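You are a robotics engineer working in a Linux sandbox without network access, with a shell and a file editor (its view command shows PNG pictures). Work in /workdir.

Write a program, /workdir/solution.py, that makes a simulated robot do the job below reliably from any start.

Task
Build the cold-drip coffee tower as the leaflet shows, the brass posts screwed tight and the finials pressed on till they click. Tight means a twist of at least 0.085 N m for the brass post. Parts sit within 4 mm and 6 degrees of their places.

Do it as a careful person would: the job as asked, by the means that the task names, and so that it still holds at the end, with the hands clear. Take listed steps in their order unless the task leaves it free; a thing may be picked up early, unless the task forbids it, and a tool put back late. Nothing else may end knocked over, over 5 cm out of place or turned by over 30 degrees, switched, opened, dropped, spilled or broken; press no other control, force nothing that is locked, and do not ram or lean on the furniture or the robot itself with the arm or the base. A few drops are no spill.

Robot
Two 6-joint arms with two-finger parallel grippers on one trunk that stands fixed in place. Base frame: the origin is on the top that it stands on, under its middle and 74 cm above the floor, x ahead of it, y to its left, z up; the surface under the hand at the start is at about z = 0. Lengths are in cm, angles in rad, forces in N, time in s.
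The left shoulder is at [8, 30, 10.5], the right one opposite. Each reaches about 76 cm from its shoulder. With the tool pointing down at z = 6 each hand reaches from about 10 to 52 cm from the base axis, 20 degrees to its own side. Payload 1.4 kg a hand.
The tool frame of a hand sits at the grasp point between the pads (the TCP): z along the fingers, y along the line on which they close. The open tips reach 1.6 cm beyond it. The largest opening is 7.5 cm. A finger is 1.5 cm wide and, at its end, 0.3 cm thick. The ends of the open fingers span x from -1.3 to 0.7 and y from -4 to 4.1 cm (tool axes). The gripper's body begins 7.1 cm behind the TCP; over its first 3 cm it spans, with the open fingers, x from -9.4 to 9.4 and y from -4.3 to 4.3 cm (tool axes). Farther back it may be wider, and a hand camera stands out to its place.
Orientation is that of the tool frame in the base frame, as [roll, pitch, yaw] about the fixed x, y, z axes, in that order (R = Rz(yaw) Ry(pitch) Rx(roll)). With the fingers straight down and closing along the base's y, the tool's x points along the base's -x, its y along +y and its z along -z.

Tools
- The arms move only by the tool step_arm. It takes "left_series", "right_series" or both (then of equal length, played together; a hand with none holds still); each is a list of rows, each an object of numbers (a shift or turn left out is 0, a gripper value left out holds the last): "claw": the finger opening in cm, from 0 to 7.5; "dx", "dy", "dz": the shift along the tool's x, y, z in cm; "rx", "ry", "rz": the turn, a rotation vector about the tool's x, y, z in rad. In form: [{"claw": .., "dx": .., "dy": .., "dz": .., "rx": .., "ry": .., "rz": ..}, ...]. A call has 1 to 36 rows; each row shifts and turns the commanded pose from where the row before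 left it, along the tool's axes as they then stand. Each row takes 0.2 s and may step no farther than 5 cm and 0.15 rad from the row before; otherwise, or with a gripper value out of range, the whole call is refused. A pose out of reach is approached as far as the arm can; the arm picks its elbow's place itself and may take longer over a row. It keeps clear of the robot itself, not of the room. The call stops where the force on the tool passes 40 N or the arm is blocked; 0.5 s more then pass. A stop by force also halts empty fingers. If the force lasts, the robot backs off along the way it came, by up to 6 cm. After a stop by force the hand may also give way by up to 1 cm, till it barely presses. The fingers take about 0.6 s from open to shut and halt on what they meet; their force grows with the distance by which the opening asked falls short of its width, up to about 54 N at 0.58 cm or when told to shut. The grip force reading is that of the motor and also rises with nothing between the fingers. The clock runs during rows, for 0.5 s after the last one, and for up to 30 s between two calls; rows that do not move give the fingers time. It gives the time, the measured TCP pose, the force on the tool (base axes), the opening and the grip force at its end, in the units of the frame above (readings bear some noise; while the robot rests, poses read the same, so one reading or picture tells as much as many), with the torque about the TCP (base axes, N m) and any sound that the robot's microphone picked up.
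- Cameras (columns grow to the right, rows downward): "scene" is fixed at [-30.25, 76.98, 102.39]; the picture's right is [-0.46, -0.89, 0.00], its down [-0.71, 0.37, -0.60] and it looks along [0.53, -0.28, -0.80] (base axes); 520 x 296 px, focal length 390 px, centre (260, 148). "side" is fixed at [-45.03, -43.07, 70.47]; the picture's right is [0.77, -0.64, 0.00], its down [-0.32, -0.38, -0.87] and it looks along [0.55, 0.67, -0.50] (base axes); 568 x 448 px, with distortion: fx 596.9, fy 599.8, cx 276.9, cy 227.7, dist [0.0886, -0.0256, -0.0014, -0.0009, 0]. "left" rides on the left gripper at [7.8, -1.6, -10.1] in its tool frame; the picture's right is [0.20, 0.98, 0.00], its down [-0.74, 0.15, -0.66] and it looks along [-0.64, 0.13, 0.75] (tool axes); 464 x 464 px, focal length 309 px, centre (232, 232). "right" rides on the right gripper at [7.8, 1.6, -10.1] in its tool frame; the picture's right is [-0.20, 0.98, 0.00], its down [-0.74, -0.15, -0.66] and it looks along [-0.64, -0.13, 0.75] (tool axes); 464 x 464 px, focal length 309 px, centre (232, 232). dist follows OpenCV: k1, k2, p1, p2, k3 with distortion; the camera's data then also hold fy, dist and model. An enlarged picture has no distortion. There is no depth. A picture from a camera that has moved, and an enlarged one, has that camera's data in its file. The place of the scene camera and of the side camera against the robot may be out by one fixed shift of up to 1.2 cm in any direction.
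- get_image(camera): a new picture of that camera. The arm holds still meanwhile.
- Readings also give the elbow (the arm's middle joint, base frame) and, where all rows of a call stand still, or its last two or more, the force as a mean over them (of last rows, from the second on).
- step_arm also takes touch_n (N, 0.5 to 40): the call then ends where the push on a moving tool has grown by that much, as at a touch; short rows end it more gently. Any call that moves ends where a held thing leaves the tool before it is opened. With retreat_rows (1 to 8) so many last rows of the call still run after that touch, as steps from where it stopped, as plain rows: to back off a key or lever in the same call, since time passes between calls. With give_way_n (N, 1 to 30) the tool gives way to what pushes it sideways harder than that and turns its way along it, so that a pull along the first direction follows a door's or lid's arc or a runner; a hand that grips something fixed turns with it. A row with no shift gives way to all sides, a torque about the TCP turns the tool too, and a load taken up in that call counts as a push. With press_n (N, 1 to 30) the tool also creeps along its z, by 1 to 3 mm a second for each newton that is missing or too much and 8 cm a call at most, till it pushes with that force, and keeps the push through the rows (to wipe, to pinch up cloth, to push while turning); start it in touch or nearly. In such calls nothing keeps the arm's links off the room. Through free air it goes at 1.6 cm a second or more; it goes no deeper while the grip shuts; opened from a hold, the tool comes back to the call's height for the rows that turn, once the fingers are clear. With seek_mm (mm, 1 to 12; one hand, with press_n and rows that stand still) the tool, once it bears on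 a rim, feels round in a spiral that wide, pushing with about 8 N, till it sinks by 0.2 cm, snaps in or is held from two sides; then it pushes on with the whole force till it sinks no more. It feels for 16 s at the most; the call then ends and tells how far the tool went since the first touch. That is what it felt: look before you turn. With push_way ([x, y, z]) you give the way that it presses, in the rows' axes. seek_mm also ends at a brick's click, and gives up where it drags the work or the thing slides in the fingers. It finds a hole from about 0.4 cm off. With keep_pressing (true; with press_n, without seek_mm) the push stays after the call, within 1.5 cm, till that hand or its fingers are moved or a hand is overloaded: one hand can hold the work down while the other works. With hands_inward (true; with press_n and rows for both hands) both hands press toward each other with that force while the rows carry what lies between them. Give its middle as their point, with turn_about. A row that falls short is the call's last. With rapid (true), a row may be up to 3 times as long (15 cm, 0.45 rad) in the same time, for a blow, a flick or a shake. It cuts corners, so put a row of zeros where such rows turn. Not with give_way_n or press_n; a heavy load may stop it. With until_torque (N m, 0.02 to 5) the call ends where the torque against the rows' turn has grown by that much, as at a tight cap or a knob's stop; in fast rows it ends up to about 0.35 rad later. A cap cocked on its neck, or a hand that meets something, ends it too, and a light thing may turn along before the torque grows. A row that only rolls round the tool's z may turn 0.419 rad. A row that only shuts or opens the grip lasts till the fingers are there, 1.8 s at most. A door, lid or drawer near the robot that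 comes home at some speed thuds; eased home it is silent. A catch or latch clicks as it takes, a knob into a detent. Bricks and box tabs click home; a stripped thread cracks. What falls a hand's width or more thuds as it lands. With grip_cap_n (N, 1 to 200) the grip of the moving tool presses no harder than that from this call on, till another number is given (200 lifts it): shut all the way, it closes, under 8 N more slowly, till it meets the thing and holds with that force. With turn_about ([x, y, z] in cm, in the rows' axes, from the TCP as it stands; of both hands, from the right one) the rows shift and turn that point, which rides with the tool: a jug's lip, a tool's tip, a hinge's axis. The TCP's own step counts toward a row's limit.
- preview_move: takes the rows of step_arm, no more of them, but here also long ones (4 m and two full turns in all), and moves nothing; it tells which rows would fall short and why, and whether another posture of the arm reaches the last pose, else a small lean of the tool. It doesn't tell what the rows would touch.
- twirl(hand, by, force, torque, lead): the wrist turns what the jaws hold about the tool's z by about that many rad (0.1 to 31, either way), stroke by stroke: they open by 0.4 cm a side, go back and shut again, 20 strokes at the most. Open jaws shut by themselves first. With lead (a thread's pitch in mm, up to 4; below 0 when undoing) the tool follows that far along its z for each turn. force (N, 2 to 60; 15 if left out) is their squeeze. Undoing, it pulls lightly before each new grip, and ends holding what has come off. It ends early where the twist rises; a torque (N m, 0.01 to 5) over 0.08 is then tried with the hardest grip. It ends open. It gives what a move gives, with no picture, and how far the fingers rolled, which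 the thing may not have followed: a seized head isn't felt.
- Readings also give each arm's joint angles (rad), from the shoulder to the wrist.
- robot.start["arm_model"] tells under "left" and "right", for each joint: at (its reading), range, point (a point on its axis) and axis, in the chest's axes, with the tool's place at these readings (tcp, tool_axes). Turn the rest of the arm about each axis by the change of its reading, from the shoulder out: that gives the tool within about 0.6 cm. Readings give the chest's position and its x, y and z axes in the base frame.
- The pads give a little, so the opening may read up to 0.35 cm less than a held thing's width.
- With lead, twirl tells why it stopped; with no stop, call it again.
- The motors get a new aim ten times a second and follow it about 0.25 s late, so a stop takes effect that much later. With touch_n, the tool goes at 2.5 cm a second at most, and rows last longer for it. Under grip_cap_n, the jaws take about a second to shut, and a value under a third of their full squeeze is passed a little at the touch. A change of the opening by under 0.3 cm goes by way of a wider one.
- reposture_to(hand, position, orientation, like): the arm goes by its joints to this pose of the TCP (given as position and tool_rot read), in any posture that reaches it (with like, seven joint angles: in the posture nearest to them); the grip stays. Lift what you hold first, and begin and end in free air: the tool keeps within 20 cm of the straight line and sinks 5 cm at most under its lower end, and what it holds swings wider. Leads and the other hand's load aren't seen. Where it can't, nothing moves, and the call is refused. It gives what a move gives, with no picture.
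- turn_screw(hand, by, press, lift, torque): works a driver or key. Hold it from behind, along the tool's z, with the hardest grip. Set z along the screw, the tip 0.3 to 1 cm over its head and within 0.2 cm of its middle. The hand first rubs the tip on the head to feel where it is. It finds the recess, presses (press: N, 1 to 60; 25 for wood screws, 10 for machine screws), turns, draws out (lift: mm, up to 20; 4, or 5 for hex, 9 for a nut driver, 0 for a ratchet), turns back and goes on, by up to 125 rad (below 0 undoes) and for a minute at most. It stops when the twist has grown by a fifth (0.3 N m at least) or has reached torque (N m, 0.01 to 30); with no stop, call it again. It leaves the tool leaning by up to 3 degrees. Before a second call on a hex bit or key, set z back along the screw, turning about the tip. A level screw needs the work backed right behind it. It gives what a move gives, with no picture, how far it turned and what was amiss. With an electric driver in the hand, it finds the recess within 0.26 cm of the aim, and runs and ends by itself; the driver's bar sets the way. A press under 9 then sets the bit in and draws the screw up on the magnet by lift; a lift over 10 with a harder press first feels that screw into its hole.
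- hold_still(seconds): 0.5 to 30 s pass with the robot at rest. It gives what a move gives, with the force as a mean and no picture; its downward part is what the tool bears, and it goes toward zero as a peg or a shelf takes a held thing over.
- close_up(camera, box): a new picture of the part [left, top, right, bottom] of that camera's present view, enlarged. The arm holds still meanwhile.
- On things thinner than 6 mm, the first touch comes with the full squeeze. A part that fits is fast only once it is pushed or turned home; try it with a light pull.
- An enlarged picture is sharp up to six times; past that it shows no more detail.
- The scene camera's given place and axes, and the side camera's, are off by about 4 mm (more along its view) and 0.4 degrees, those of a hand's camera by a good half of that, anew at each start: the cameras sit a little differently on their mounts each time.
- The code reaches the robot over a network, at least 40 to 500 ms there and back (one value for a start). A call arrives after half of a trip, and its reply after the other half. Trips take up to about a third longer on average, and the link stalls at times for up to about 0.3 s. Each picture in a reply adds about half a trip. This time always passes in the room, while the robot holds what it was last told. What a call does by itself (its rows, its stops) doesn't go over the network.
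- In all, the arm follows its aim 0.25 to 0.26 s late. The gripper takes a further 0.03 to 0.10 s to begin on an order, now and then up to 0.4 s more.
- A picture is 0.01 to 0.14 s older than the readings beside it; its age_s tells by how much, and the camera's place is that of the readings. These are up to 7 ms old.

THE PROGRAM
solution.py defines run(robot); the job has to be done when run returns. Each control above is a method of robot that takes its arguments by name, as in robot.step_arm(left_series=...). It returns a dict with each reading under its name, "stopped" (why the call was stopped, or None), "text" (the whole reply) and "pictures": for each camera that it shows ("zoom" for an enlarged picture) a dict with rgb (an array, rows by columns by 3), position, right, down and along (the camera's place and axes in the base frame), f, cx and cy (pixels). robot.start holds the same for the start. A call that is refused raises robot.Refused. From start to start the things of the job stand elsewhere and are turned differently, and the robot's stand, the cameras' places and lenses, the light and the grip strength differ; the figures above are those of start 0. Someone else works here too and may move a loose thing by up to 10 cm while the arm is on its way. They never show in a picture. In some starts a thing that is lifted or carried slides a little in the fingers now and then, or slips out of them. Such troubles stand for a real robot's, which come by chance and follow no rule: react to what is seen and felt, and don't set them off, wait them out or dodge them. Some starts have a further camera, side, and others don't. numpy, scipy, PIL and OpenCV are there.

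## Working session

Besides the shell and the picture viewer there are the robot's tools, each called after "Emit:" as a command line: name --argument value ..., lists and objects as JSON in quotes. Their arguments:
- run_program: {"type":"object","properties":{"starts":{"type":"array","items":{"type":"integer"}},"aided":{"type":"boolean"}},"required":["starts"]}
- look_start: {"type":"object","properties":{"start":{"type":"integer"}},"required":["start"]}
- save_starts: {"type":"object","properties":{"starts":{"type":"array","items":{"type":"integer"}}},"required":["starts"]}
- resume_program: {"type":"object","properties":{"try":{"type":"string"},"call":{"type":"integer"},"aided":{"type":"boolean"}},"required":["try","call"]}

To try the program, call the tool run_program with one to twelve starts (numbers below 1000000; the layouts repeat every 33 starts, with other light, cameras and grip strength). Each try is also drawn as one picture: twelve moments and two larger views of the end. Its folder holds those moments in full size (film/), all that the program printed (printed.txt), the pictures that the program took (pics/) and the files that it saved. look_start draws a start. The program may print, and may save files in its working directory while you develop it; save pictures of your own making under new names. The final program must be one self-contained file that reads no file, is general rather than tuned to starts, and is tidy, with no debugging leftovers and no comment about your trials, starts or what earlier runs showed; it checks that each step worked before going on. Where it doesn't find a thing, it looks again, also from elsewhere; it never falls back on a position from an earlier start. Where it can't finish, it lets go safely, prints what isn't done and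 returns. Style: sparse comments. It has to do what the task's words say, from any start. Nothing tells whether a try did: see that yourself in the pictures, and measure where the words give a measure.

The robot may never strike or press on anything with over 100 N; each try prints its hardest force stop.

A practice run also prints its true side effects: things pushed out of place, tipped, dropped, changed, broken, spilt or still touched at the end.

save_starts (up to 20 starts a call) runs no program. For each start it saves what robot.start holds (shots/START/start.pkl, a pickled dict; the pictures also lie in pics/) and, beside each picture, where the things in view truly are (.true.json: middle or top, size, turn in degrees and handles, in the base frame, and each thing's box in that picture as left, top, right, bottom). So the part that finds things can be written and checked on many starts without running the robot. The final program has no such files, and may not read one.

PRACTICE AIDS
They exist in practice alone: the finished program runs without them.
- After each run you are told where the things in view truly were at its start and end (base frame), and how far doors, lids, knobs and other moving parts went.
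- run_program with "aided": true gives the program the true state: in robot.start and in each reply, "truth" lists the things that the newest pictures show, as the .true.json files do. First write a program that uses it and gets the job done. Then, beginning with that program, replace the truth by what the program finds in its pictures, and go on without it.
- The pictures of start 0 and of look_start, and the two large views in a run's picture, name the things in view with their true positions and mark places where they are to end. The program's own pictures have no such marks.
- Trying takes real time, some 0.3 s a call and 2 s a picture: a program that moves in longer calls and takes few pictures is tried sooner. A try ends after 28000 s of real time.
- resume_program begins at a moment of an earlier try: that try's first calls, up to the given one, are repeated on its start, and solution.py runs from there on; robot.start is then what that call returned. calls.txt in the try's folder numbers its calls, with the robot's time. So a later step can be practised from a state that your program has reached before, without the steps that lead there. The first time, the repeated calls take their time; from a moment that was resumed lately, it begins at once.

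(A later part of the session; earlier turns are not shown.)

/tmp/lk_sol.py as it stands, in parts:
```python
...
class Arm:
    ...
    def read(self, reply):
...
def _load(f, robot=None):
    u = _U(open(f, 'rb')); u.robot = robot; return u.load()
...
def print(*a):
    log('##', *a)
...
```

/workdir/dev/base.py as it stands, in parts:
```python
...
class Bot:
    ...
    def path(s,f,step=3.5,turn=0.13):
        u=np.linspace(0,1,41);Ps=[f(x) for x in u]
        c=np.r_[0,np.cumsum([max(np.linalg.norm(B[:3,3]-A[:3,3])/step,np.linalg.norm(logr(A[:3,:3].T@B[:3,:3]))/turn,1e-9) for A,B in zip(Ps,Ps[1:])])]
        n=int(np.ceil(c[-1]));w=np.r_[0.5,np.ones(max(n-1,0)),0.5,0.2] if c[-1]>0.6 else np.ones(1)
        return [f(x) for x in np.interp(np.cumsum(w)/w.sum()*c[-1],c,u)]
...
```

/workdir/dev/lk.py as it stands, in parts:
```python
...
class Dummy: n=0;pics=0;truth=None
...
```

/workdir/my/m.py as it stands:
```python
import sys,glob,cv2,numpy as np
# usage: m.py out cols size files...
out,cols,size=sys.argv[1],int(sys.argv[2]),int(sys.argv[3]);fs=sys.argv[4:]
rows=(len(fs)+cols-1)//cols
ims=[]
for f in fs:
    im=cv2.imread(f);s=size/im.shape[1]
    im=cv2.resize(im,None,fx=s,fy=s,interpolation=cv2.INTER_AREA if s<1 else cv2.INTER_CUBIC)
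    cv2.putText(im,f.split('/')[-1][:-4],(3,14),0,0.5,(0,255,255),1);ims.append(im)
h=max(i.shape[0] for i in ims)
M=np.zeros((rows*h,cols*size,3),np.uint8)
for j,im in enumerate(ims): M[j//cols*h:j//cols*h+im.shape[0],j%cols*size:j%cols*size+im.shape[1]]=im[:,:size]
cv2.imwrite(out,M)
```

View /tmp/m.png

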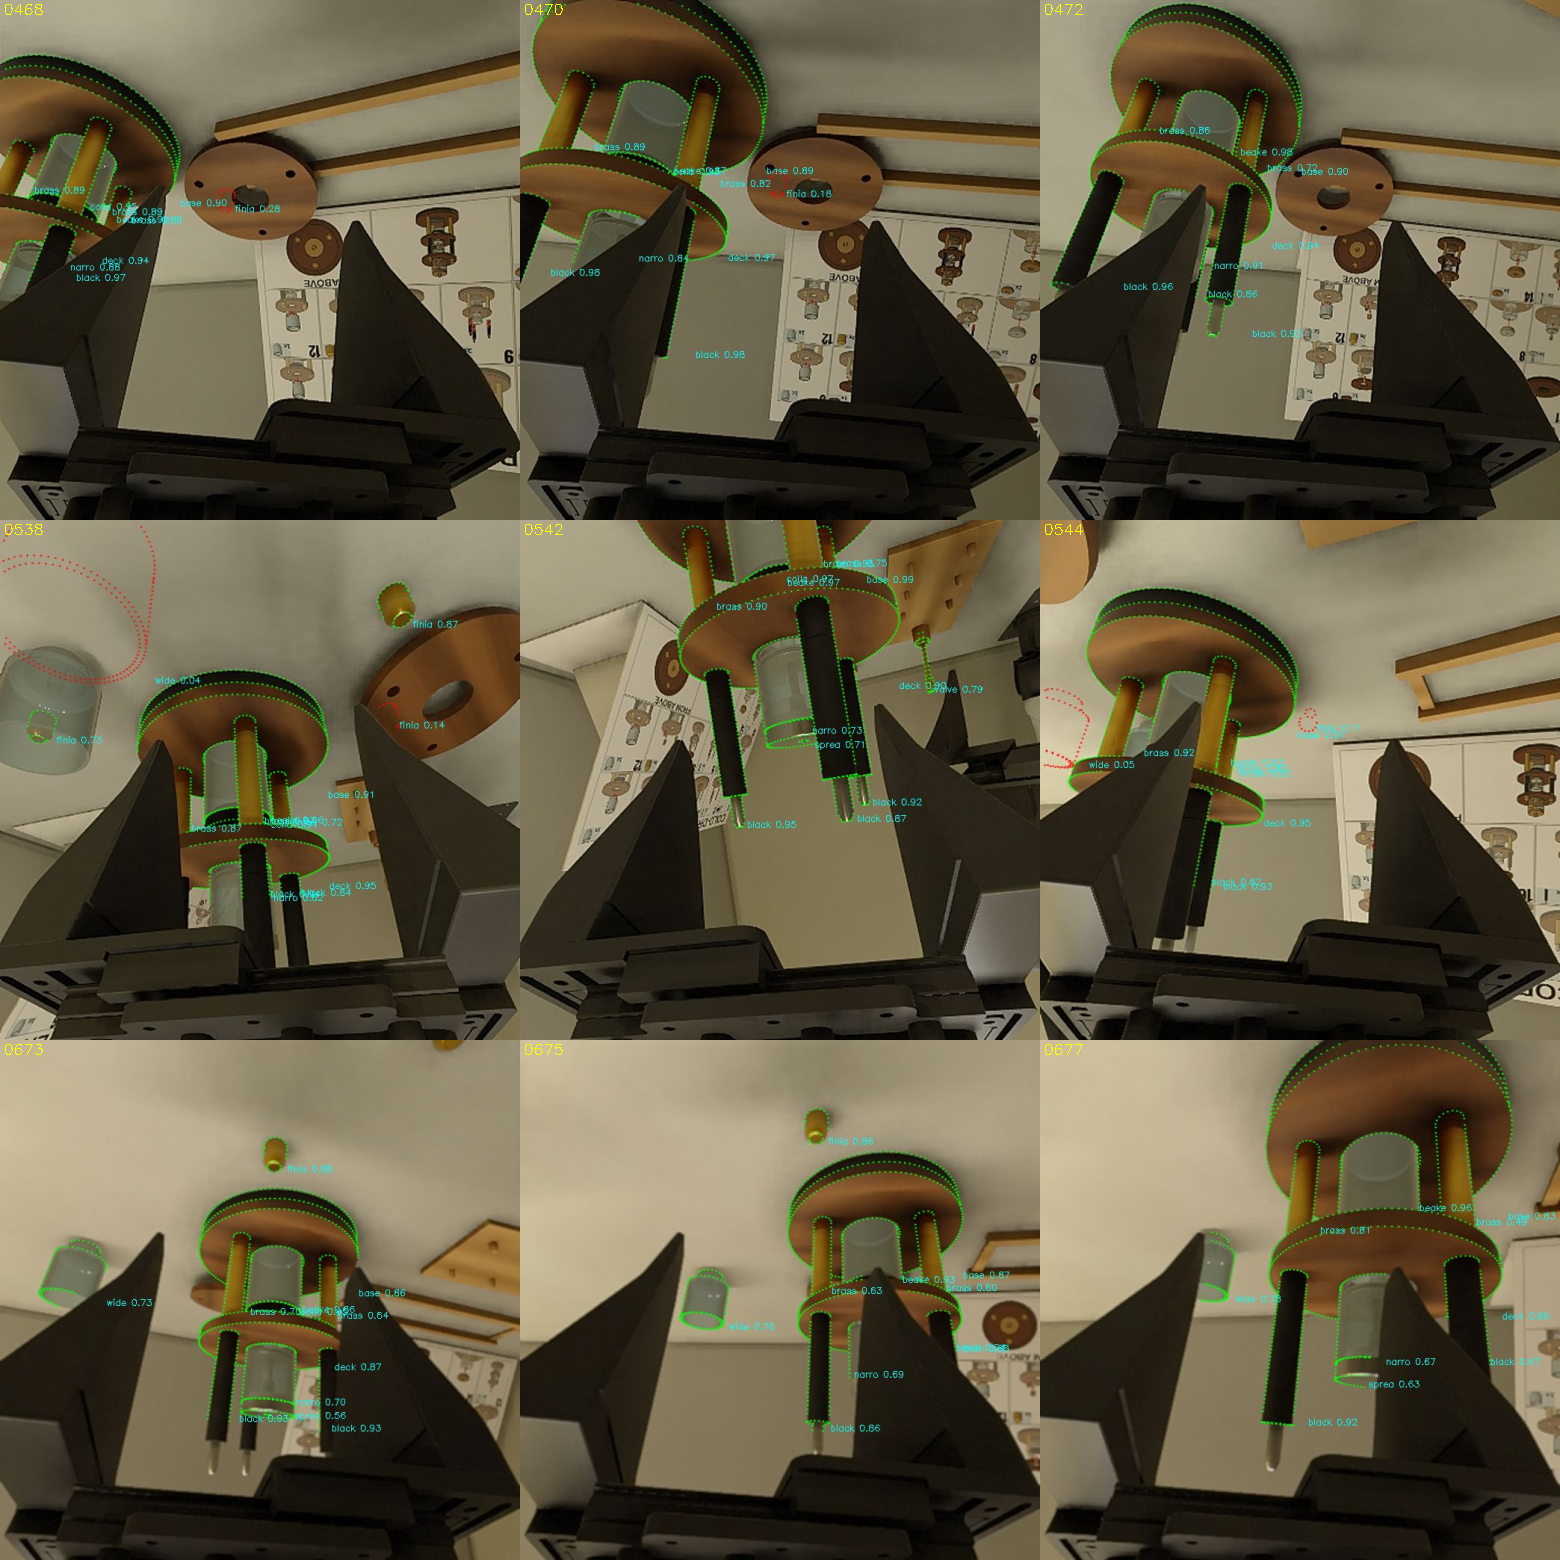

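```bash
cd /workdir && n=$(grep -n "INJECT narrow" data/037/321/log.txt | cut -d: -f1); tail -n +$n data/037/321/log.txt | head -40 | cut -c1-210; echo; n=$(grep -n "INJECT narrow" data/037/313/log.txt | cut -d: -f1); tail -n +$n data/037/313/log.txt | grep -E "^STEP|^##|< confirm|> take|> set_down|< plan" | cut -c1-170 | head -70
```

```text
INJECT narrow [43.6  13.93 16.29] u 0.67
   403 t974 step l n1 claw 5.5  [43.56, 13.56, 22.52] F [-1.4, -0.2, -1.9] Tz 0.0 w 5.55 0.1  heard: thud
   404 t976 hold r n0  {'seconds': 1.5} [33.44, -22.71, 50.2] F [0.0, 0.1, -0.6] Tz 0.02 w 6.46 0.1  
 > lose Part(narrow [43.84 13.84 16.41] tilt 1.4)
## the narrow slipped out of the fingers; trying again
 > peek    50
   405 t978 step l n6 claw 7.5  [31.6, 24.67, 22.47] F [2.6, -2.0, 1.8] Tz 0.03 w 7.51 0.1  
   406 look left f309 cpu3.2 baseB:0.85/14 deckB:0.94/89 collaB:0.96/12 finiaL:0.89/83 brassB:0.96/10 brassB:0.84/44 brassB:0.87/17 MISSING narrow
 > peek   
   407 t985 step l n9 claw 7.5  [39.36, 18.3, 19.48] F [-3.7, 1.5, -2.7] Tz 0.06 w 7.51 0.1  
   408 look left f309 cpu2.9 deckB:0.96/63 collaB:0.90/22 filteL:0.83/100 finiaL:0.90/50 brassB:0.83/17 brassB:0.82/17 MISSING narrow
 > peek   
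   409 t990 step l n6 claw 7.5  [32.97, 16.53, 20.45] F [2.6, -0.5, 2.5] Tz -0.03 w 7.51 0.0  
   410 look left f309 cpu3.3 baseB:0.97/5 deckB:0.92/92 collaB:0.93/18 finiaL:0.85/100 brassB:0.86/25 brassB:0.81/25 brassB:0.81/30 MISSING narrow
 > peek    50
   411 t996 step l n4 claw 7.5  [35.2, 18.2, 22.69] F [-3.3, 1.4, -3.1] Tz 0.07 w 7.51 0.1  
   412 look left f309 cpu4.5 baseB:0.81/7 deckB:0.95/76 collaB:0.90/26 finiaL:0.92/100 brassB:0.84/22 brassB:0.78/20 brassB:0.78/19 MISSING narrow
   413 look side f1380 cpu3.6 baseB:0.90/79 deckB:0.92/93 deckL:0.89/10 lidL:0.87/53 beakeB:0.98/13 wideL:0.76/100 spreaL:0.84/100 finiaL:0.89/100 finiaL:0.89/100 brassB:0.68/31 brassB:0.61/54 brassB:0.77/75 MI
 > peek   
   414 t1007 step l n5 claw 7.5  [33.8, 10.59, 23.43] F [1.7, 0.1, -1.1] Tz -0.05 w 7.51 0.1  
   415 look left f309 cpu2.8 baseB:0.96/4 deckB:0.93/62 collaB:0.94/22 finiaL:0.91/100 brassB:0.85/25 brassB:0.75/18 MISSING narrow
 > peek    50
   416 t1013 step l n5 claw 7.5  [32.78, 18.9, 24.8] F [1.5, -1.5, 1.8] Tz 0.06 w 7.51 0.1  
   417 look left f309 cpu3.4 baseB:0.95/3 deckB:0.91/75 collaB:0.95/22 finiaL:0.89/100 brassB:0.88/21 brassB:0.84/19 brassB:0.88/19 MISSING narrow
 > peek   
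   418 t1020 step l n10 claw 7.5  [36.77, 19.0, 17.98] F [-1.2, -0.6, -0.7] Tz 0.03 w 7.51 0.0  
   419 look left f309 cpu3.4 baseB:0.95/2 deckB:0.94/82 collaB:0.95/10 lidL:0.90/78 wideL:0.78/71 filteL:0.87/35 brassB:0.79/16 brassB:0.48/22 brassB:0.89/16 MISSING narrow
 > peek   
   420 t1027 step l n9 claw 7.5  [29.92, 13.31, 18.11] F [2.9, -1.2, 2.5] Tz -0.04 w 7.51 0.0  
   421 look left f309 cpu2.7 baseB:0.89/32 deckB:0.92/76 collaB:0.96/17 filteL:0.82/100 finiaL:0.92/100 brassB:0.94/14 brassB:0.74/55 brassB:0.73/43 MISSING narrow
 > peek    50
   422 t1032 step l n5 claw 7.5  [34.65, 18.4, 22.98] F [2.0, -1.3, 1.6] Tz 0.07 w 7.51 0.0  
   423 look left f309 cpu3.5 deckB:0.93/66 collaB:0.90/22 finiaL:0.90/100 brassB:0.89/21 brassB:0.82/18 brassB:0.84/17 MISSING narrow
 > peek    50
   424 t1038 step l n5 claw 7.5  [28.17, 17.47, 21.72] F [1.8, 0.2, 1.8] Tz 0.01 w 7.51 0.0  
   425 look left f309 cpu2.8 baseB:0.99/4 deckB:0.95/95 beakeB:0.95/5 filteL:0.87/100 finiaL:0.91/100 brassB:0.85/20 brassB:0.86/26 brassB:0.85/35 MISSING narrow
 > peek   
   426 t1047 step l n21 claw 7.5  [22.43, 42.38, 17.84] F [-0.9, 0.0, -0.7] Tz -0.01 w 7.51 0.0  
   427 look left f309 cpu0.4 deckL:0.90/22 blackL:0.88/15 blackL:0.80/68 blackL:0.93/100 valveL:0.87/100 MISSING narrow
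 > peek   

## the narrow slipped out of the fingers; trying again
 < plan [St(r narrow h44 lean-40 cost2.4 at [62.06 10.24  2.41]) tilt90 .. St(r narrow h-54 lean-40 cost1.8 at [16.4  2.4  0. ])]  cpu0.4
 > take St(r narrow h44 lean-40 cost2.4 at [62.06 10.24  2.41]) tilt90
 > set_down St(r narrow h-54 lean-40 cost1.7 at [16.4  2.4  0. ])
 < plan [St(l narrow h-72 lean28 cost0.4 at [16.4  2.4  0. ]) .. St(l narrow h-48 lean28 cost0.6 at [36.59  6.98 11.07])]  cpu0.6
 > take St(l narrow h-72 lean28 cost0.4 at [16.4  2.4  0. ])
## the narrow is not where it was; trying again
 < plan [St(r narrow h-48 lean140 cost7.8 at [16.47  2.81  6.62]) tilt180 .. St(r narrow h120 lean140 cost3.8 at [ 18.05 -10.06   2.39]) tilt90]  cpu5.7
 > take St(r narrow h-48 lean140 cost7.8 at [16.47  2.81  6.62]) tilt180
 > set_down St(r narrow h120 lean142 cost7.1 at [ 18.05 -10.06   2.39]) tilt90
 < plan [St(l narrow h-60 lean-48 cost1.5 at [ 18.05 -10.06   2.39]) tilt89 .. St(l narrow h-174 lean-48 cost3.0 at [ 35.6 -16.8   0. ])]  cpu0.9
 > take St(l narrow h-60 lean-48 cost1.5 at [ 18.05 -10.06   2.39]) tilt89
 > set_down St(l narrow h-174 lean-48 cost3.1 at [ 35.6 -16.8   0. ])
 < plan [St(r narrow h54 lean34 cost0.6 at [ 35.6 -16.8   0. ]) .. St(r narrow h60 lean34 cost1.0 at [36.62  6.97 11.08])]  cpu0.5
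 > take St(r narrow h54 lean34 cost0.6 at [ 35.6 -16.8   0. ])
 > set_down St(r narrow h48 lean34 cost1.0 at [36.58  7.01 11.08])
 < confirm None miss [ 0.14  0.09 -0.08] tilt 0.3 cpu0.3
STEP 7 filter call 423 t 915.5 cpu 101
 < plan None  cpu1.8
## no way to carry the filter; trying again
 < plan None  cpu1.5
 < plan None  cpu2.3
## no way to carry the filter; trying again
 < plan None  cpu1.6
 < plan None  cpu2.2
## no way to carry the filter; trying again
 < plan None  cpu1.6
 < plan [St(r filter h-48 lean4 cost8.5 at [ 14.58 -33.3   -0.01]) .. St(l filter h-18 lean28 cost2.7 at [36.64  7.08 12.84])]  cpu3.0
 > take St(r filter h-48 lean4 cost8.5 at [ 14.58 -33.3   -0.01])
## the filter is not where it was; trying again
 < plan None  cpu1.9
 < plan [St(r filter h-48 lean4 cost8.8 at [ 14.58 -33.3   -0.01]) .. St(l filter h-18 lean28 cost2.9 at [36.64  7.08 12.84])]  cpu3.3
 > take St(r filter h-48 lean4 cost8.8 at [ 14.58 -33.3   -0.01])
## the filter is not where it was; trying again
 < plan None  cpu2.0
 < plan None  cpu2.0
## no way to carry the filter; trying again
 < plan [St(r filter h-48 lean4 cost7.7 at [ 14.56 -33.38  -0.03]) .. St(l filter h-18 lean34 cost2.7 at [36.64  7.07 12.84])]  cpu2.4
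 > take St(r filter h-48 lean4 cost7.7 at [ 14.56 -33.38  -0.03])
## the filter is not where it was; trying again
 < plan [St(r filter h-48 lean4 cost8.9 at [ 14.56 -33.38  -0.03]) .. St(l filter h-42 lean34 cost2.9 at [36.64  7.07 12.84])]  cpu2.3
 > take St(r filter h-48 lean4 cost8.9 at [ 14.56 -33.38  -0.03])
## the filter is not where it was; trying again
 < plan [St(r filter h-48 lean0 cost6.5 at [ 14.58 -33.32  -0.01]) .. St(l filter h-24 lean28 cost3.0 at [36.64  7.04 12.85])]  cpu2.4
 > take St(r filter h-48 lean0 cost6.5 at [ 14.58 -33.32  -0.01])
## the filter is not where it was; trying again
 < plan [St(r filter h-48 lean4 cost7.0 at [ 14.58 -33.32  -0.01]) .. St(l filter h-42 lean28 cost2.9 at [36.64  7.04 12.85])]  cpu2.6
 > take St(r filter h-48 lean4 cost7.0 at [ 14.58 -33.32  -0.01])
## the filter is not where it was; trying again
 < plan [St(r filter h-48 lean4 cost7.1 at [ 14.58 -33.37  -0.01]) .. St(l filter h-36 lean34 cost3.0 at [36.63  7.04 12.85])]  cpu2.1
 > take St(r filter h-48 lean4 cost7.1 at [ 14.58 -33.37  -0.01])
## the filter is not where it was; trying again
 < plan [St(r filter h-48 lean4 cost8.0 at [ 14.58 -33.37  -0.01]) .. St(l filter h-42 lean40 cost3.6 at [36.63  7.04 12.85])]  cpu2.0
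 > take St(r filter h-48 lean4 cost8.0 at [ 14.58 -33.37  -0.01])
## the filter is not where it was; trying again
 < plan [St(r filter h-54 lean0 cost7.5 at [ 14.54 -33.46  -0.03]) .. St(l filter h-12 lean28 cost3.3 at [36.63  7.04 12.85])]  cpu2.0
 > take St(r filter h-54 lean0 cost7.5 at [ 14.54 -33.46  -0.03])
 > set_down St(r filter h0 lean-0 cost0.8 at [16.4  2.4  0. ])
 < plan [St(r filter h84 lean40 cost0.7 at [16.4  2.4  0. ]) .. St(r filter h24 lean40 cost3.5 at [36.63  7.04 12.85])]  cpu0.7
 > take St(r filter h84 lean40 cost0.7 at [16.4  2.4  0. ])
 > set_down St(r filter h24 lean40 cost5.1 at [36.65  7.05 12.84])
 < confirm None miss [ 0.04 -0.01  0.09] tilt 1.3 cpu0.2
STEP 8 spreader call 520 t 1111.8 cpu 159
 < plan [St(r spreader h0 lean34 cost1.7 at [ 53.65 -30.24   0.  ]) .. St(r spreader h42 lean34 cost2.1 at [36.56  7.01 16.94])]  cpu0.8
 > take St(r spreader h0 lean34 cost1.7 at [ 53.65 -30.24   0.  ])
 > set_down St(r spreader h42 lean35 cost2.1 at [36.57  7.01 16.94])
## the spreader slipped out of the fingers; trying again
 < plan [St(r spreader h12 lean34 cost1.7 at [ 48.18 -14.07   0.  ]) .. St(r spreader h42 lean34 cost2.2 at [36.56  7.   16.94])]  cpu1.3
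 > take St(r spreader h12 lean34 cost1.7 at [ 48.18 -14.07   0.  ])
 > set_down St(r spreader h48 lean33 cost2.0 at [36.56  6.99 16.94])
```

```bash
cd /workdir && for f in data/*/{16,49,115,82}/log.txt; do [ -f $f ] && echo $f && awk '/^STEP 7/,/^STEP 8/' $f | grep -E "^##|< plan|> take" | cut -c1-170; done; awk '/^STEP 7/,/^STEP 8/' data/037/313/log.txt | grep -A6 "> take" | head -24 | cut -c1-200;  awk '/^STEP 8/,/^STEP 9/' data/037/313/log.txt | grep -E "^##|< confirm|> take|> set_down|< lower|< line_up|est-true" | cut -c1-170; grep -E "^TRUE" data/037/313/log.txt
```

```text
data/023/16/log.txt
## no way to carry the filter; trying again
## no way to carry the filter; trying again
## no way to carry the filter; trying again
## no way to carry the filter; trying again
## no way to carry the filter; trying again
## no way to carry the filter; trying again
## no way to carry the filter; trying again
## no way to carry the filter; trying again
## no way to carry the filter; trying again
data/026/16/log.txt
## no way to carry the filter; trying again
 < plan [St(r filter h-54 lean10 cost7.6 at [ 14.52 -33.41   0.02]) .. St(r filter h84 lean10 cost0.5 at [16.4  2.4  0. ])]  cpu2.3
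 > take St(r filter h-54 lean10 cost7.6 at [ 14.52 -33.41   0.02])
## the right arm was stopped: out of reach; trying again
 < plan [St(r filter h-54 lean10 cost7.6 at [ 14.56 -33.45   0.02]) .. St(r filter h48 lean10 cost0.6 at [16.4  2.4  0. ])]  cpu2.4
 > take St(r filter h-54 lean10 cost7.6 at [ 14.56 -33.45   0.02])
## the right arm was stopped: out of reach; trying again
 < plan [St(r filter h-54 lean10 cost8.2 at [ 14.56 -33.45   0.02]) .. St(r filter h42 lean10 cost0.7 at [16.4  2.4  0. ])]  cpu2.3
 > take St(r filter h-54 lean10 cost8.2 at [ 14.56 -33.45   0.02])
## the right arm was stopped: out of reach; trying again
 < plan [St(r filter h-54 lean4 cost7.6 at [ 14.57 -33.45   0.02]) .. St(r filter h66 lean4 cost0.6 at [16.4  2.4  0. ])]  cpu2.5
 > take St(r filter h-54 lean4 cost7.6 at [ 14.57 -33.45   0.02])
## the right arm was stopped: out of reach; trying again
 < plan [St(r filter h-54 lean4 cost7.4 at [ 14.58 -33.45   0.02]) .. St(r filter h54 lean4 cost0.5 at [16.4  2.4  0. ])]  cpu2.6
 > take St(r filter h-54 lean4 cost7.4 at [ 14.58 -33.45   0.02])
## the right arm was stopped: out of reach; trying again
 < plan [St(r filter h-54 lean4 cost7.3 at [ 14.59 -33.45   0.01]) .. St(r filter h66 lean4 cost0.8 at [16.4  2.4  0. ])]  cpu2.2
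 > take St(r filter h-54 lean4 cost7.3 at [ 14.59 -33.45   0.01])
 < plan [St(l filter h-36 lean28 cost0.7 at [16.4  2.4  0. ]) .. St(l filter h-30 lean28 cost2.9 at [36.49  7.05 12.89])]  cpu0.8
 > take St(l filter h-36 lean28 cost0.7 at [16.4  2.4  0. ])
data/033/115/log.txt
## no way to carry the filter; trying again
## no way to carry the filter; trying again
## no way to carry the filter; trying again
 < plan [St(r filter h-48 lean4 cost7.4 at [ 14.8  -33.44   0.01]) .. St(r filter h78 lean4 cost0.6 at [16.4  2.4  0. ])]  cpu2.1
 > take St(r filter h-48 lean4 cost7.4 at [ 14.8  -33.44   0.01])
 < plan [St(l filter h-72 lean28 cost0.4 at [16.4  2.4  0. ]) .. St(l filter h-30 lean28 cost3.1 at [36.5   6.89 12.83])]  cpu0.8
 > take St(l filter h-72 lean28 cost0.4 at [16.4  2.4  0. ])
## the filter has to be taken anew; trying again
 < plan [St(l filter h-78 lean40 cost0.4 at [16.4  2.4  0. ]) .. St(l filter h-30 lean40 cost3.4 at [36.49  6.91 12.84])]  cpu1.1
 > take St(l filter h-78 lean40 cost0.4 at [16.4  2.4  0. ])
 > take St(r filter h-48 lean4 cost8.5 at [ 14.58 -33.3   -0.01])
   430 t951 step r n1 claw 2.1  [26.9, -33.34, 12.98] F [1.0, 0.2, 0.2] Tz 0.03 w 2.11 0.1  
   431 t952 step r n6 claw 2.1  [14.2, -33.28, 13.87] F [1.1, -0.8, 1.8] Tz -0.03 w 2.11 0.1  
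   432 look right f309 cpu0.1 REJECTED 
## the filter is not where it was; trying again
 > carry  Place(filter [36.64  7.08 12.84])
 > plan Place(filter [ 14.58 -33.3   -0.01]) Place(filter [36.64  7.08 12.84])
--
 > take St(r filter h-48 lean4 cost8.8 at [ 14.58 -33.3   -0.01])
   433 t959 step r n1 claw 2.1  [14.15, -33.48, 13.76] F [-0.4, 1.6, 2.0] Tz -0.07 w 2.11 0.1  
   434 look right f309 cpu0.1 REJECTED 
 > lose Part(filter [ 14.58 -33.3   -0.01] tilt 0.2)
## the filter is not where it was; trying again
 > peek   
   435 t961 step r n5 claw 7.5  [26.09, -31.21, 16.61] F [-2.0, -1.1, -2.6] Tz 0.06 w 7.51 0.1  
--
 > take St(r filter h-48 lean4 cost7.7 at [ 14.56 -33.38  -0.03])
   441 t977 step l n7   [24.65, 11.34, 28.91] F [0.1, -1.1, -1.9] Tz -0.05 w 7.48 0.1  
   442 t979 step r n1 claw 3.5  [21.65, -19.05, 15.55] F [2.2, 0.3, 1.2] Tz 0.03 w 3.48 0.0  
   443 t981 step r n7 claw 3.5  [14.13, -33.68, 13.75] F [1.5, 0.9, 1.9] Tz -0.05 w 3.48 0.2  
   444 look right f309 cpu0.1 REJECTED 
## the filter is not where it was; trying again
 > carry  Place(filter [36.64  7.07 12.84])
--
 > take St(r spreader h0 lean34 cost1.7 at [ 53.65 -30.24   0.  ])
 > set_down St(r spreader h42 lean35 cost2.1 at [36.57  7.01 16.94])
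## the spreader slipped out of the fingers; trying again
 > take St(r spreader h12 lean34 cost1.7 at [ 48.18 -14.07   0.  ])
 > set_down St(r spreader h48 lean33 cost2.0 at [36.56  6.99 16.94])
      held est-true [-0.04 -0.15 -0.24] tilt est 3.4 true 178 true [36.5, 7.2, 21.0]
      held est-true [-0.11 -0.1  -0.38] tilt est 0.6 true 174 true [36.7, 7.0, 19.2]
      held est-true [-0.12 -0.11 -0.36] tilt est 0.2 true 174 true [36.7, 7.0, 19.2]
      held est-true [-0.09 -0.2  -0.42] tilt est 0.5 true 174 true [36.5, 6.9, 19.1]
      held est-true [-0.13 -0.24 -0.38] tilt est 0.3 true 174 true [36.5, 6.9, 19.1]
      held est-true [-0.08 -0.17 -0.25] tilt est 0.5 true 175 true [36.6, 7.1, 19.4]
      held est-true [-0.08 -0.16 -0.25] tilt est 0.6 true 175 true [36.6, 7.1, 19.4]
 < line_up None off [0.04 0.03 1.36] h 1.36 tilt 0.6 cpu3.7
 < lower  off [0.28 0.46 0.45] h 0.54 tilt 1.8 cpu0.0
      held est-true [-0.17 -0.17 -0.35] tilt est 2.1 true 176 true [36.9, 7.6, 18.6]
      held est-true [-0.08 -0.14 -0.25] tilt est 0.3 true 175 true [36.7, 7.1, 19.5]
      held est-true [-0.06 -0.14 -0.26] tilt est 0.4 true 175 true [36.7, 7.1, 19.5]
      held est-true [-0.13 -0.12 -0.28] tilt est 0.4 true 174 true [36.7, 7.0, 19.1]
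      held est-true [-0.16 -0.15 -0.26] tilt est 0.4 true 174 true [36.7, 7.0, 19.1]
      held est-true [-0.16 -0.19 -0.3 ] tilt est 0.2 true 174 true [36.7, 7.2, 19.4]
      held est-true [-0.14 -0.17 -0.32] tilt est 0.3 true 174 true [36.7, 7.2, 19.4]
      held est-true [-0.11 -0.16 -0.34] tilt est 0.3 true 174 true [36.5, 7.0, 19.1]
      held est-true [-0.09 -0.15 -0.33] tilt est 0.1 true 174 true [36.5, 7.0, 19.1]
 < line_up None off [-0.06 -0.06  0.98] h 0.99 tilt 0.1 cpu4.9
 < lower  off [0.37 0.52 0.46] h 0.53 tilt 2.1 cpu0.0
      held est-true [-0.13 -0.14 -0.36] tilt est 2.3 true 176 true [37.0, 7.5, 18.6]
      held est-true [-0.08 -0.13 -0.28] tilt est 0.3 true 175 true [36.7, 7.2, 19.5]
      held est-true [-0.08 -0.14 -0.28] tilt est 0.3 true 175 true [36.7, 7.2, 19.5]
      held est-true [-0.14 -0.12 -0.35] tilt est 0.2 true 174 true [36.6, 7.2, 19.3]
      held est-true [-0.15 -0.13 -0.34] tilt est 0.1 true 174 true [36.6, 7.2, 19.3]
      held est-true [-0.11 -0.18 -0.25] tilt est 0.2 true 174 true [36.6, 7.3, 19.3]
      held est-true [-0.1  -0.18 -0.25] tilt est 0.2 true 174 true [36.6, 7.3, 19.3]
      held est-true [-0.12 -0.15 -0.27] tilt est 0.1 true 174 true [36.7, 7.2, 19.3]
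      held est-true [-0.11 -0.16 -0.27] tilt est 0.1 true 174 true [36.7, 7.2, 19.3]
 < line_up None off [0.13 0.15 1.24] h 1.24 tilt 0.1 cpu4.9
 < lower  off [0.49 0.58 0.34] h 0.34 tilt 1.9 cpu0.0
## the spreader does not sit in its place; trying again
 > take St(l spreader h12 lean40 cost2.6 at [36.95  7.2  17.11])
 > set_down St(l spreader h-24 lean40 cost2.1 at [36.45  6.91 16.96])
      held est-true [ 0.17 -0.04 -0.8 ] tilt est 2.4 true 180 true [36.4, 7.0, 21.1]
      held est-true [ 0.22 -0.09 -0.77] tilt est 0.1 true 178 true [36.1, 7.0, 19.8]
      held est-true [ 0.22 -0.09 -0.77] tilt est 0.1 true 178 true [36.1, 7.0, 19.8]
## the spreader is not seen in the fingers; trying again
 > set_down St(l spreader h-96 lean42 cost2.0 at [16.4  2.4  0. ])
      held est-true [ 0.07 -0.51 -0.9 ] tilt est 0.3 true 178 true [16.4, 2.7, 10.7]
## the spreader slipped out of the fingers; trying again
 > take St(l spreader h-72 lean28 cost1.3 at [16.04  3.22  0.  ])
 > set_down St(l spreader h-60 lean28 cost2.0 at [36.45  6.91 16.96])
      held est-true [ 0.03 -0.05 -0.38] tilt est 5.2 true 179 true [36.4, 7.0, 21.2]
      held est-true [-0.07  0.03 -0.32] tilt est 0.1 true 175 true [36.4, 6.9, 19.2]
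      held est-true [-0.06  0.04 -0.34] tilt est 0.0 true 175 true [36.4, 7.0, 19.4]
      held est-true [-0.03  0.03 -0.32] tilt est 0.1 true 175 true [36.4, 7.0, 19.3]
      held est-true [-0.06  0.02 -0.3 ] tilt est 0.1 true 175 true [36.5, 6.8, 19.3]
 < line_up None off [-0.01 -0.08  1.2 ] h 1.20 tilt 0.1 cpu3.0
 < lower  off [ 0.36 -0.28  0.25] h 0.26 tilt 1.5 cpu0.0
## the spreader does not sit in its place; trying again
 > take St(l spreader h-30 lean40 cost2.3 at [36.69  6.73 17.35])
 > set_down St(l spreader h-30 lean35 cost2.2 at [36.46  6.9  16.96])
      held est-true [-0.08  0.01 -0.3 ] tilt est 2.0 true 175 true [36.5, 6.9, 21.2]
      held est-true [-0.18  0.06 -0.3 ] tilt est 0.5 true 173 true [36.6, 6.9, 19.2]
      held est-true [-0.26  0.08 -0.25] tilt est 0.4 true 173 true [36.6, 6.9, 19.2]
      held est-true [-0.26  0.06 -0.22] tilt est 0.3 true 173 true [36.6, 6.8, 19.1]
      held est-true [-0.28  0.07 -0.21] tilt est 0.3 true 173 true [36.6, 6.8, 19.1]
      held est-true [-0.22  0.08 -0.21] tilt est 0.2 true 173 true [36.7, 6.8, 19.1]
      held est-true [-0.24  0.08 -0.2 ] tilt est 0.2 true 173 true [36.7, 6.8, 19.1]
 < line_up None off [-0.   -0.02  1.1 ] h 1.10 tilt 0.2 cpu3.9
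 < lower  off [ 0.46 -0.31  0.48] h 0.49 tilt 1.7 cpu0.0
      held est-true [-0.26  0.1  -0.25] tilt est 1.9 true 175 true [37.2, 6.5, 18.6]
      held est-true [-0.21  0.1  -0.27] tilt est 0.1 true 173 true [36.7, 6.9, 19.2]
      held est-true [-0.29  0.08 -0.27] tilt est 0.2 true 173 true [36.8, 6.9, 19.2]
      held est-true [-0.27  0.09 -0.22] tilt est 0.1 true 173 true [36.7, 6.8, 19.2]
      held est-true [-0.27  0.09 -0.22] tilt est 0.1 true 173 true [36.7, 6.8, 19.2]
 < line_up None off [-0.03 -0.    1.18] h 1.18 tilt 0.1 cpu2.6
 < lower  off [ 0.51 -0.39  0.49] h 0.53 tilt 1.9 cpu0.0
      held est-true [-0.19  0.06 -0.26] tilt est 2.0 true 175 true [37.1, 6.4, 18.6]
      held est-true [-0.21  0.12 -0.29] tilt est 0.1 true 173 true [36.8, 6.8, 19.3]
      held est-true [-0.25  0.04 -0.27] tilt est 0.2 true 173 true [36.8, 6.9, 19.3]
      held est-true [-0.26  0.15 -0.24] tilt est 0.1 true 173 true [36.9, 6.7, 19.2]
      held est-true [-0.2   0.1  -0.25] tilt est 0.1 true 173 true [36.9, 6.7, 19.2]
      held est-true [-0.21  0.06 -0.28] tilt est 0.1 true 173 true [36.7, 6.7, 19.2]
      held est-true [-0.24  0.07 -0.26] tilt est 0.1 true 173 true [36.7, 6.7, 19.2]
      held est-true [-0.24  0.1  -0.27] tilt est 0.0 true 173 true [36.8, 6.8, 19.2]
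      held est-true [-0.25  0.11 -0.26] tilt est 0.0 true 173 true [36.8, 6.8, 19.2]
 < line_up None off [0.09 0.01 1.14] h 1.14 tilt 0.0 cpu5.0
 < lower  off [ 0.57 -0.39  0.56] h 0.60 tilt 1.7 cpu0.0
      held est-true [-0.25  0.11 -0.25] tilt est 1.8 true 175 true [37.3, 6.4, 18.6]
      held est-true [-0.25  0.09 -0.29] tilt est 0.1 true 173 true [36.5, 6.9, 19.4]
      held est-true [-0.25  0.1  -0.29] tilt est 0.1 true 173 true [36.5, 6.9, 19.4]
      held est-true [-0.23  0.07 -0.29] tilt est 0.1 true 173 true [36.5, 6.9, 19.3]
      held est-true [-0.26  0.09 -0.18] tilt est 0.2 true 173 true [36.5, 6.9, 19.2]
      held est-true [-0.31  0.1  -0.28] tilt est 0.2 true 173 true [36.7, 7.0, 19.2]
      held est-true [-0.31  0.11 -0.27] tilt est 0.2 true 173 true [36.7, 7.0, 19.2]
      held est-true [-0.22  0.06 -0.27] tilt est 0.2 true 173 true [36.5, 6.8, 19.3]
      held est-true [-0.21  0.06 -0.27] tilt est 0.3 true 173 true [36.5, 6.8, 19.3]
 < line_up None off [-0.18 -0.04  1.23] h 1.23 tilt 0.3 cpu4.5
 < lower  off [ 0.72 -0.38  0.42] h 0.55 tilt 2.7 cpu0.0
      held est-true [-0.23  0.12 -0.3 ] tilt est 2.9 true 176 true [37.4, 6.4, 18.6]
      held est-true [-0.29  0.1  -0.24] tilt est 0.3 true 173 true [36.9, 6.9, 19.1]
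      held est-true [-0.27  0.09 -0.25] tilt est 0.4 true 173 true [36.9, 6.9, 19.1]
 < line_up None off [0.17 0.09 1.05] h 1.05 tilt 0.4 cpu1.1
 < lower  off [ 0.72 -0.27  0.49] h 0.51 tilt 1.7 cpu0.0
      held est-true [-0.21  0.11 -0.26] tilt est 1.8 true 175 true [37.4, 6.5, 18.6]
      held est-true [-0.26  0.12 -0.23] tilt est 0.0 true 173 true [36.7, 6.7, 19.3]
      held est-true [-0.25  0.12 -0.23] tilt est 0.1 true 173 true [36.7, 6.7, 19.3]
      held est-true [-0.26  0.14 -0.28] tilt est 0.0 true 173 true [36.8, 6.6, 19.3]
      held est-true [-0.29  0.15 -0.27] tilt est 0.1 true 173 true [36.8, 6.6, 19.3]
 < line_up None off [ 0.04 -0.14  1.23] h 1.23 tilt 0.1 cpu2.3
 < lower  off [ 0.79 -0.66  0.43] h 0.43 tilt 2.3 cpu0.0
      held est-true [-0.25  0.06 -0.29] tilt est 2.5 true 176 true [37.5, 6.2, 18.6]
      held est-true [-0.28  0.13 -0.21] tilt est 0.1 true 173 true [37.0, 6.7, 19.2]
      held est-true [-0.26  0.11 -0.22] tilt est 0.1 true 173 true [37.0, 6.7, 19.2]
      held est-true [-0.19  0.13 -0.26] tilt est 0.1 true 173 true [36.9, 6.7, 19.3]
      held est-true [-0.18  0.13 -0.26] tilt est 0.1 true 173 true [36.9, 6.7, 19.3]
      held est-true [-0.27  0.1  -0.26] tilt est 0.1 true 173 true [37.0, 6.7, 19.3]
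      held est-true [-0.26  0.09 -0.27] tilt est 0.1 true 173 true [37.0, 6.7, 19.3]
 < line_up None off [ 0.27 -0.1   1.23] h 1.23 tilt 0.1 cpu4.2
 < lower  off [ 1.  -0.8  0.4] h 0.41 tilt 2.5 cpu0.0
      held est-true [-0.24  0.07 -0.32] tilt est 2.6 true 176 true [37.7, 6.1, 18.6]
      held est-true [-0.21  0.09 -0.27] tilt est 0.1 true 173 true [36.5, 6.9, 19.0]
      held est-true [-0.19  0.07 -0.28] tilt est 0.1 true 173 true [36.5, 6.9, 19.0]
      held est-true [-0.2   0.16 -0.23] tilt est 0.1 true 173 true [36.4, 6.9, 19.2]
      held est-true [-0.16  0.14 -0.24] tilt est 0.1 true 173 true [36.4, 6.9, 19.2]
 < line_up None off [-0.24  0.16  1.16] h 1.16 tilt 0.1 cpu3.1
 < lower  off [ 0.29 -0.3   0.49] h 0.54 tilt 1.8 cpu0.0
      held est-true [-0.2   0.06 -0.24] tilt est 1.9 true 175 true [36.9, 6.5, 18.6]
## the spreader does not go in; trying again
 > set_down St(l spreader h-78 lean33 cost2.0 at [36.47  6.88 16.96])
      held est-true [-0.13  0.3  -0.2 ] tilt est 0.2 true 173 true [36.5, 6.6, 20.6]
      held est-true [-0.11  0.26 -0.27] tilt est 0.2 true 173 true [36.6, 6.6, 19.1]
      held est-true [-0.1   0.24 -0.29] tilt est 0.1 true 173 true [36.6, 6.6, 19.1]
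 < line_up None off [ 0.03 -0.04  1.01] h 1.01 tilt 0.1 cpu1.3
 < lower  off [ 0.37 -0.63  0.46] h 0.54 tilt 2.1 cpu0.0
      held est-true [-0.06  0.29 -0.28] tilt est 2.4 true 175 true [36.9, 6.0, 18.6]
      held est-true [-0.05  0.19 -0.31] tilt est 0.3 true 173 true [36.5, 6.6, 19.3]
      held est-true [-0.06  0.3  -0.28] tilt est 0.2 true 173 true [36.5, 6.5, 19.3]
      held est-true [-0.09  0.21 -0.27] tilt est 0.6 true 172 true [36.5, 6.7, 19.1]
      held est-true [-0.08  0.19 -0.28] tilt est 0.5 true 172 true [36.5, 6.7, 19.1]
 < line_up None off [-0.06  0.02  1.01] h 1.01 tilt 0.5 cpu2.7
 < lower  off [ 0.49 -0.5   0.51] h 0.58 tilt 1.8 cpu0.0
      held est-true [-0.1  0.3 -0.3] tilt est 2.5 true 175 true [37.0, 6.1, 18.6]
      held est-true [-0.04  0.17 -0.26] tilt est 0.4 true 173 true [36.6, 6.4, 19.3]
      held est-true [-0.06  0.21 -0.24] tilt est 0.6 true 173 true [36.6, 6.4, 19.3]
      held est-true [-0.07  0.25 -0.24] tilt est 0.2 true 173 true [36.6, 6.4, 19.3]
      held est-true [ 0.03  0.16 -0.03] tilt est 0.3 true 173 true [36.5, 6.5, 19.1]
 < line_up None off [ 0.06 -0.22  1.26] h 1.26 tilt 0.3 cpu2.9
 < lower  off [ 0.45 -0.63  0.43] h 0.43 tilt 1.8 cpu0.0
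      held est-true [-0.06  0.27 -0.32] tilt est 2.4 true 175 true [36.9, 6.0, 18.6]
      held est-true [-0.09  0.25 -0.29] tilt est 0.3 true 173 true [36.7, 6.9, 19.3]
      held est-true [-0.09  0.2  -0.27] tilt est 0.5 true 173 true [36.7, 7.0, 19.3]
      held est-true [-0.04  0.24 -0.24] tilt est 0.5 true 173 true [36.6, 6.9, 19.1]
      held est-true [-0.03  0.22 -0.24] tilt est 0.3 true 173 true [36.6, 6.9, 19.1]
      held est-true [-0.11  0.23 -0.25] tilt est 0.3 true 173 true [36.6, 6.8, 19.1]
      held est-true [-0.11  0.22 -0.24] tilt est 0.3 true 173 true [36.6, 6.8, 19.1]
 < line_up None off [0.02 0.13 1.05] h 1.05 tilt 0.3 cpu4.3
 < lower  off [ 0.34 -0.33  0.49] h 0.57 tilt 2.2 cpu0.0
      held est-true [-0.03  0.28 -0.26] tilt est 2.6 true 175 true [36.8, 6.3, 18.6]
      held est-true [-0.07  0.25 -0.28] tilt est 0.2 true 173 true [36.6, 6.4, 19.2]
      held est-true [-0.08  0.28 -0.26] tilt est 0.1 true 173 true [36.6, 6.4, 19.2]
      held est-true [-0.06  0.19 -0.17] tilt est 0.4 true 172 true [36.6, 6.7, 19.0]
      held est-true [-0.06  0.18 -0.19] tilt est 0.5 true 172 true [36.6, 6.7, 19.0]
      held est-true [-0.06  0.15 -0.23] tilt est 0.3 true 173 true [36.8, 6.6, 19.2]
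      held est-true [-0.08  0.2  -0.31] tilt est 0.4 true 173 true [36.8, 6.6, 19.3]
      held est-true [-0.09  0.2  -0.25] tilt est 0.3 true 173 true [36.8, 6.6, 19.2]
      held est-true [-0.09  0.21 -0.24] tilt est 0.3 true 173 true [36.8, 6.6, 19.2]
 < line_up None off [ 0.24 -0.08  1.15] h 1.15 tilt 0.3 cpu6.5
 < lower  off [ 0.49 -0.48  0.52] h 0.58 tilt 1.6 cpu0.0
      held est-true [-0.09  0.19 -0.24] tilt est 1.7 true 175 true [37.0, 6.2, 18.6]
      held est-true [-0.12  0.26 -0.29] tilt est 0.2 true 173 true [36.5, 6.5, 19.3]
      held est-true [-0.14  0.28 -0.27] tilt est 0.1 true 173 true [36.5, 6.5, 19.3]
 < line_up None off [-0.11 -0.1   1.22] h 1.22 tilt 0.1 cpu1.6
 < lower  off [ 0.32 -0.53  0.55] h 0.61 tilt 1.8 cpu0.0
      held est-true [-0.07  0.3  -0.3 ] tilt est 2.3 true 175 true [36.8, 6.1, 18.6]
      held est-true [-0.06  0.24 -0.3 ] tilt est 0.5 true 172 true [36.6, 6.3, 19.4]
      held est-true [-0.05  0.22 -0.21] tilt est 0.5 true 172 true [36.6, 6.3, 19.3]
 < line_up None off [ 0.07 -0.36  1.28] h 1.28 tilt 0.5 cpu1.7
 < lower  off [ 0.42 -0.89  0.39] h 0.52 tilt 2.4 cpu0.0
      held est-true [-0.02  0.33 -0.3 ] tilt est 2.8 true 175 true [36.9, 5.7, 18.6]
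      held est-true [-0.03  0.27 -0.27] tilt est 0.3 true 173 true [36.4, 6.9, 19.2]
      held est-true [-0.03  0.15 -0.27] tilt est 0.3 true 173 true [36.4, 7.0, 19.2]
 < line_up None off [-0.1   0.27  1.12] h 1.12 tilt 0.3 cpu1.2
 < lower  off [ 0.34 -0.22  0.5 ] h 0.50 tilt 1.9 cpu0.0
      held est-true [-0.05  0.3  -0.36] tilt est 2.4 true 175 true [36.8, 6.4, 18.7]
## the spreader does not go in; trying again
 > set_down St(l spreader h-78 lean32 cost2.0 at [16.4  2.4  0. ])
      held est-true [-0.13  0.26 -0.24] tilt est 0.2 true 173 true [16.4, 2.2, 10.1]
      held est-true [-0.03  0.15 -0.33] tilt est 0.1 true 173 true [16.5, 2.2, 1.9]
      held est-true [-0.03  0.18 -0.24] tilt est 0.2 true 173 true [16.5, 2.2, 1.8]
 < line_up None off [ 0.07 -0.02  0.72] h 0.72 tilt 0.2 cpu1.3
 < lower  off [ 0.17 -0.45 -0.07] h -0.03 tilt 1.0 cpu0.0
## the spreader has to be taken anew; trying again
 > take St(l spreader h-65 lean28 cost1.3 at [16.4  2.4  0. ])
## the fingers missed the spreader; trying again
 > take St(l spreader h-77 lean28 cost1.3 at [16.44  2.15  0.  ])
## the spreader is not where it was; trying again
 > take St(l spreader h-5 lean28 cost1.8 at [20.52 -6.13  0.  ])
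 > set_down St(l spreader h-42 lean28 cost2.0 at [36.48  6.92 16.97])
      held est-true [ 0.1   0.06 -0.45] tilt est 4.5 true 179 true [36.5, 7.1, 21.2]
      held est-true [-0.07  0.13 -0.41] tilt est 0.3 true 175 true [36.4, 6.8, 19.4]
      held est-true [-0.1   0.08 -0.39] tilt est 0.2 true 175 true [36.6, 6.9, 19.6]
 < line_up None off [0.02 0.06 1.4 ] h 1.40 tilt 0.2 cpu1.8
 < lower  off [ 0.46 -0.33  0.39] h 0.43 tilt 1.7 cpu0.0
      held est-true [-0.11  0.15 -0.35] tilt est 1.9 true 177 true [37.0, 6.5, 18.6]
      held est-true [-0.04  0.12 -0.31] tilt est 0.1 true 175 true [36.4, 6.9, 19.3]
      held est-true [-0.08  0.18 -0.32] tilt est 0.2 true 175 true [36.5, 6.7, 19.4]
 < line_up None off [-0.06 -0.04  1.27] h 1.27 tilt 0.2 cpu1.7
 < lower  off [ 0.51 -0.36  0.35] h 0.42 tilt 1.8 cpu0.0
      held est-true [-0.17  0.13 -0.43] tilt est 2.2 true 177 true [37.1, 6.5, 18.6]
      held est-true [-0.13  0.08 -0.3 ] tilt est 0.2 true 175 true [36.7, 6.8, 19.2]
 < line_up None off [ 0.09 -0.04  1.08] h 1.08 tilt 0.2 cpu0.9
 < lower  off [ 0.52 -0.41  0.38] h 0.46 tilt 1.4 cpu0.0
      held est-true [-0.11  0.13 -0.36] tilt est 1.5 true 177 true [37.1, 6.4, 18.6]
      held est-true [-0.13  0.13 -0.3 ] tilt est 0.4 true 176 true [36.5, 6.9, 19.3]
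 < line_up None off [-0.12  0.1   1.19] h 1.19 tilt 0.4 cpu0.6
 < lower  off [ 0.39 -0.28  0.32] h 0.39 tilt 1.8 cpu0.0
 < confirm None miss [ 0.05 -0.23  0.03] tilt 0.6 cpu0.8
TRUE [36.5  7. ] bea +0+1 z4.9 | col +0+1 z8.8 | dec +0+0 z12.1 | nar +1-1 z14.3 | fil +2-2 z14.9 | spr +4-4 z18.5 t180 | dec +2+1 z21.9 | wid +2+1 z24.4 | val +0-6 z26.4 t43 |
```

```bash
cd /workdir && grep -E "> take|^## " data/037/321/log.txt | tail -22 | cut -c1-120 | head -8; n=$(grep -n "the fingers missed the narrow" data/037/321/log.txt | head -1 | cut -d: -f1); sed -n "$((n-12)),$((n))p" data/037/321/log.txt | cut -c1-170; python - <<'EOF'
exec(open('/workdir/dev/lk.py').read())
seen={}
for g in sorted(glob.glob('/workdir/data/037/321/looks/*.pkl')):
    if int(os.path.basename(g)[:4])<403: continue
    b,name,data,k,truth=_load(g,Dummy())
    for t in truth or []:
        if t['name'].startswith('narrow'): seen.setdefault((tuple(t['centre']),t['tilt']),os.path.basename(g)[:4])
print(seen)
EOF
ls data/037/321/views | awk -F. '$1>425' | head -30 | tr '\n' ' '
```

```text
 > take St(l narrow h-6 lean28 cost1.3 at [56.13  7.75  0.02])
## the narrow slipped out of the fingers; trying again
 > take St(l narrow h7 lean16 cost1.1 at [48.7   9.93  1.49])
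## the fingers missed the narrow; trying again
 > take St(l narrow h7 lean22 cost1.3 at [48.7   9.94  1.44])
## the fingers missed the narrow; trying again
 > take St(l narrow h7 lean16 cost1.1 at [48.72  9.95  1.43])
## the fingers missed the narrow; trying again
 > carry  Place(narrow [36.25 17.01 11.07])
 > plan Place(narrow [48.7   9.93  1.49]) Place(narrow [36.25 17.01 11.07])
 < plan [St(l narrow h7 lean16 cost1.1 at [48.7   9.93  1.49]) .. St(l narrow h-35 lean16 cost0.5 at [36.25 17.01 11.07])]  cpu0.6
 > take St(l narrow h7 lean16 cost1.1 at [48.7   9.93  1.49])
   474 t1166 step l n19 claw 7.2  [48.08, 9.13, 15.03] F [-5.0, 4.4, -3.2] Tz 0.0 w 7.21 0.0  
   475 look left f309 cpu0.2 deckB:0.90/9 narroL:0.74/69 
   476 t1169 step l n6   [48.53, 9.48, 9.89] F [6.2, -3.3, 1.6] Tz 0.03 w 7.21 0.0  
   477 look left f309 cpu0.5 baseB:0.96/4 deckB:0.89/5 narroL:0.74/100 brassB:0.72/13 
   478 t1172 step l n5   [48.61, 9.4, 7.15] F [5.0, -3.4, 0.7] Tz 0.04 w 7.21 0.1  
   479 t1176 step l n1 claw 0.0 {'grip_cap_n': 25} [48.6, 9.37, 7.22] F [5.2, -4.0, 1.3] Tz 0.04 w 0.0 0.1  
   480 t1177 step l n1 claw 7.2  [48.62, 9.39, 7.14] F [6.0, -3.7, 1.1] Tz 0.06 w 7.15 0.1  
   481 t1179 step l n6   [49.67, 8.86, 15.39] F [-4.7, 2.0, -2.6] Tz 0.05 w 7.15 0.1  
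## the fingers missed the narrow; trying again
{((46.7, 11.2, 3.2), 59): '0406', ((46.7, 11.1, 3.2), 60): '0572', ((46.4, 10.1, 3.1), 60): '0588'}
0427.jpg 0429.jpg 0431.jpg 0435.jpg 0437.jpg 0439.jpg 0441.jpg 0443.jpg 0445.jpg 0447.jpg 0449.jpg 0453.jpg 0455.jpg 0457.jpg 0459.jpg 0461.jpg 0463.jpg 0465.jpg 0467.jpg 0471.jpg 0473.jpg 0475.jpg 0477.jpg 0485.jpg 0488.jpg 0494.jpg 0496.jpg 0502.jpg 0505.jpg 0512.jpg 
```

```bash
cd /workdir && python my/m.py /tmp/m.png 3 500 data/037/321/views/{0471,0473,0477}.jpg data/037/313/pics/$(ls data/037/313/pics | grep -v json | sort -n | sed -n '1p') data/037/313/views/{0432,0444}.jpg; grep -n "look" data/037/327/log.txt | grep -i "valveL" | tail -5 | cut -c1-200
```

```text
1426:   980 look left f309 cpu0.1 valveL:0.44/100 
1457:   1001 look left f309 cpu1.4 baseB:0.95/11 valveL:0.35/100 
1460:   1003 look left f309 cpu0.2 baseB:0.89/20 valveL:0.52/100 
1479:   1016 look left f309 cpu2.1 valveL:0.20/100 
1511:   1042 look left f309 cpu1.4 valveL:0.29/100 
```

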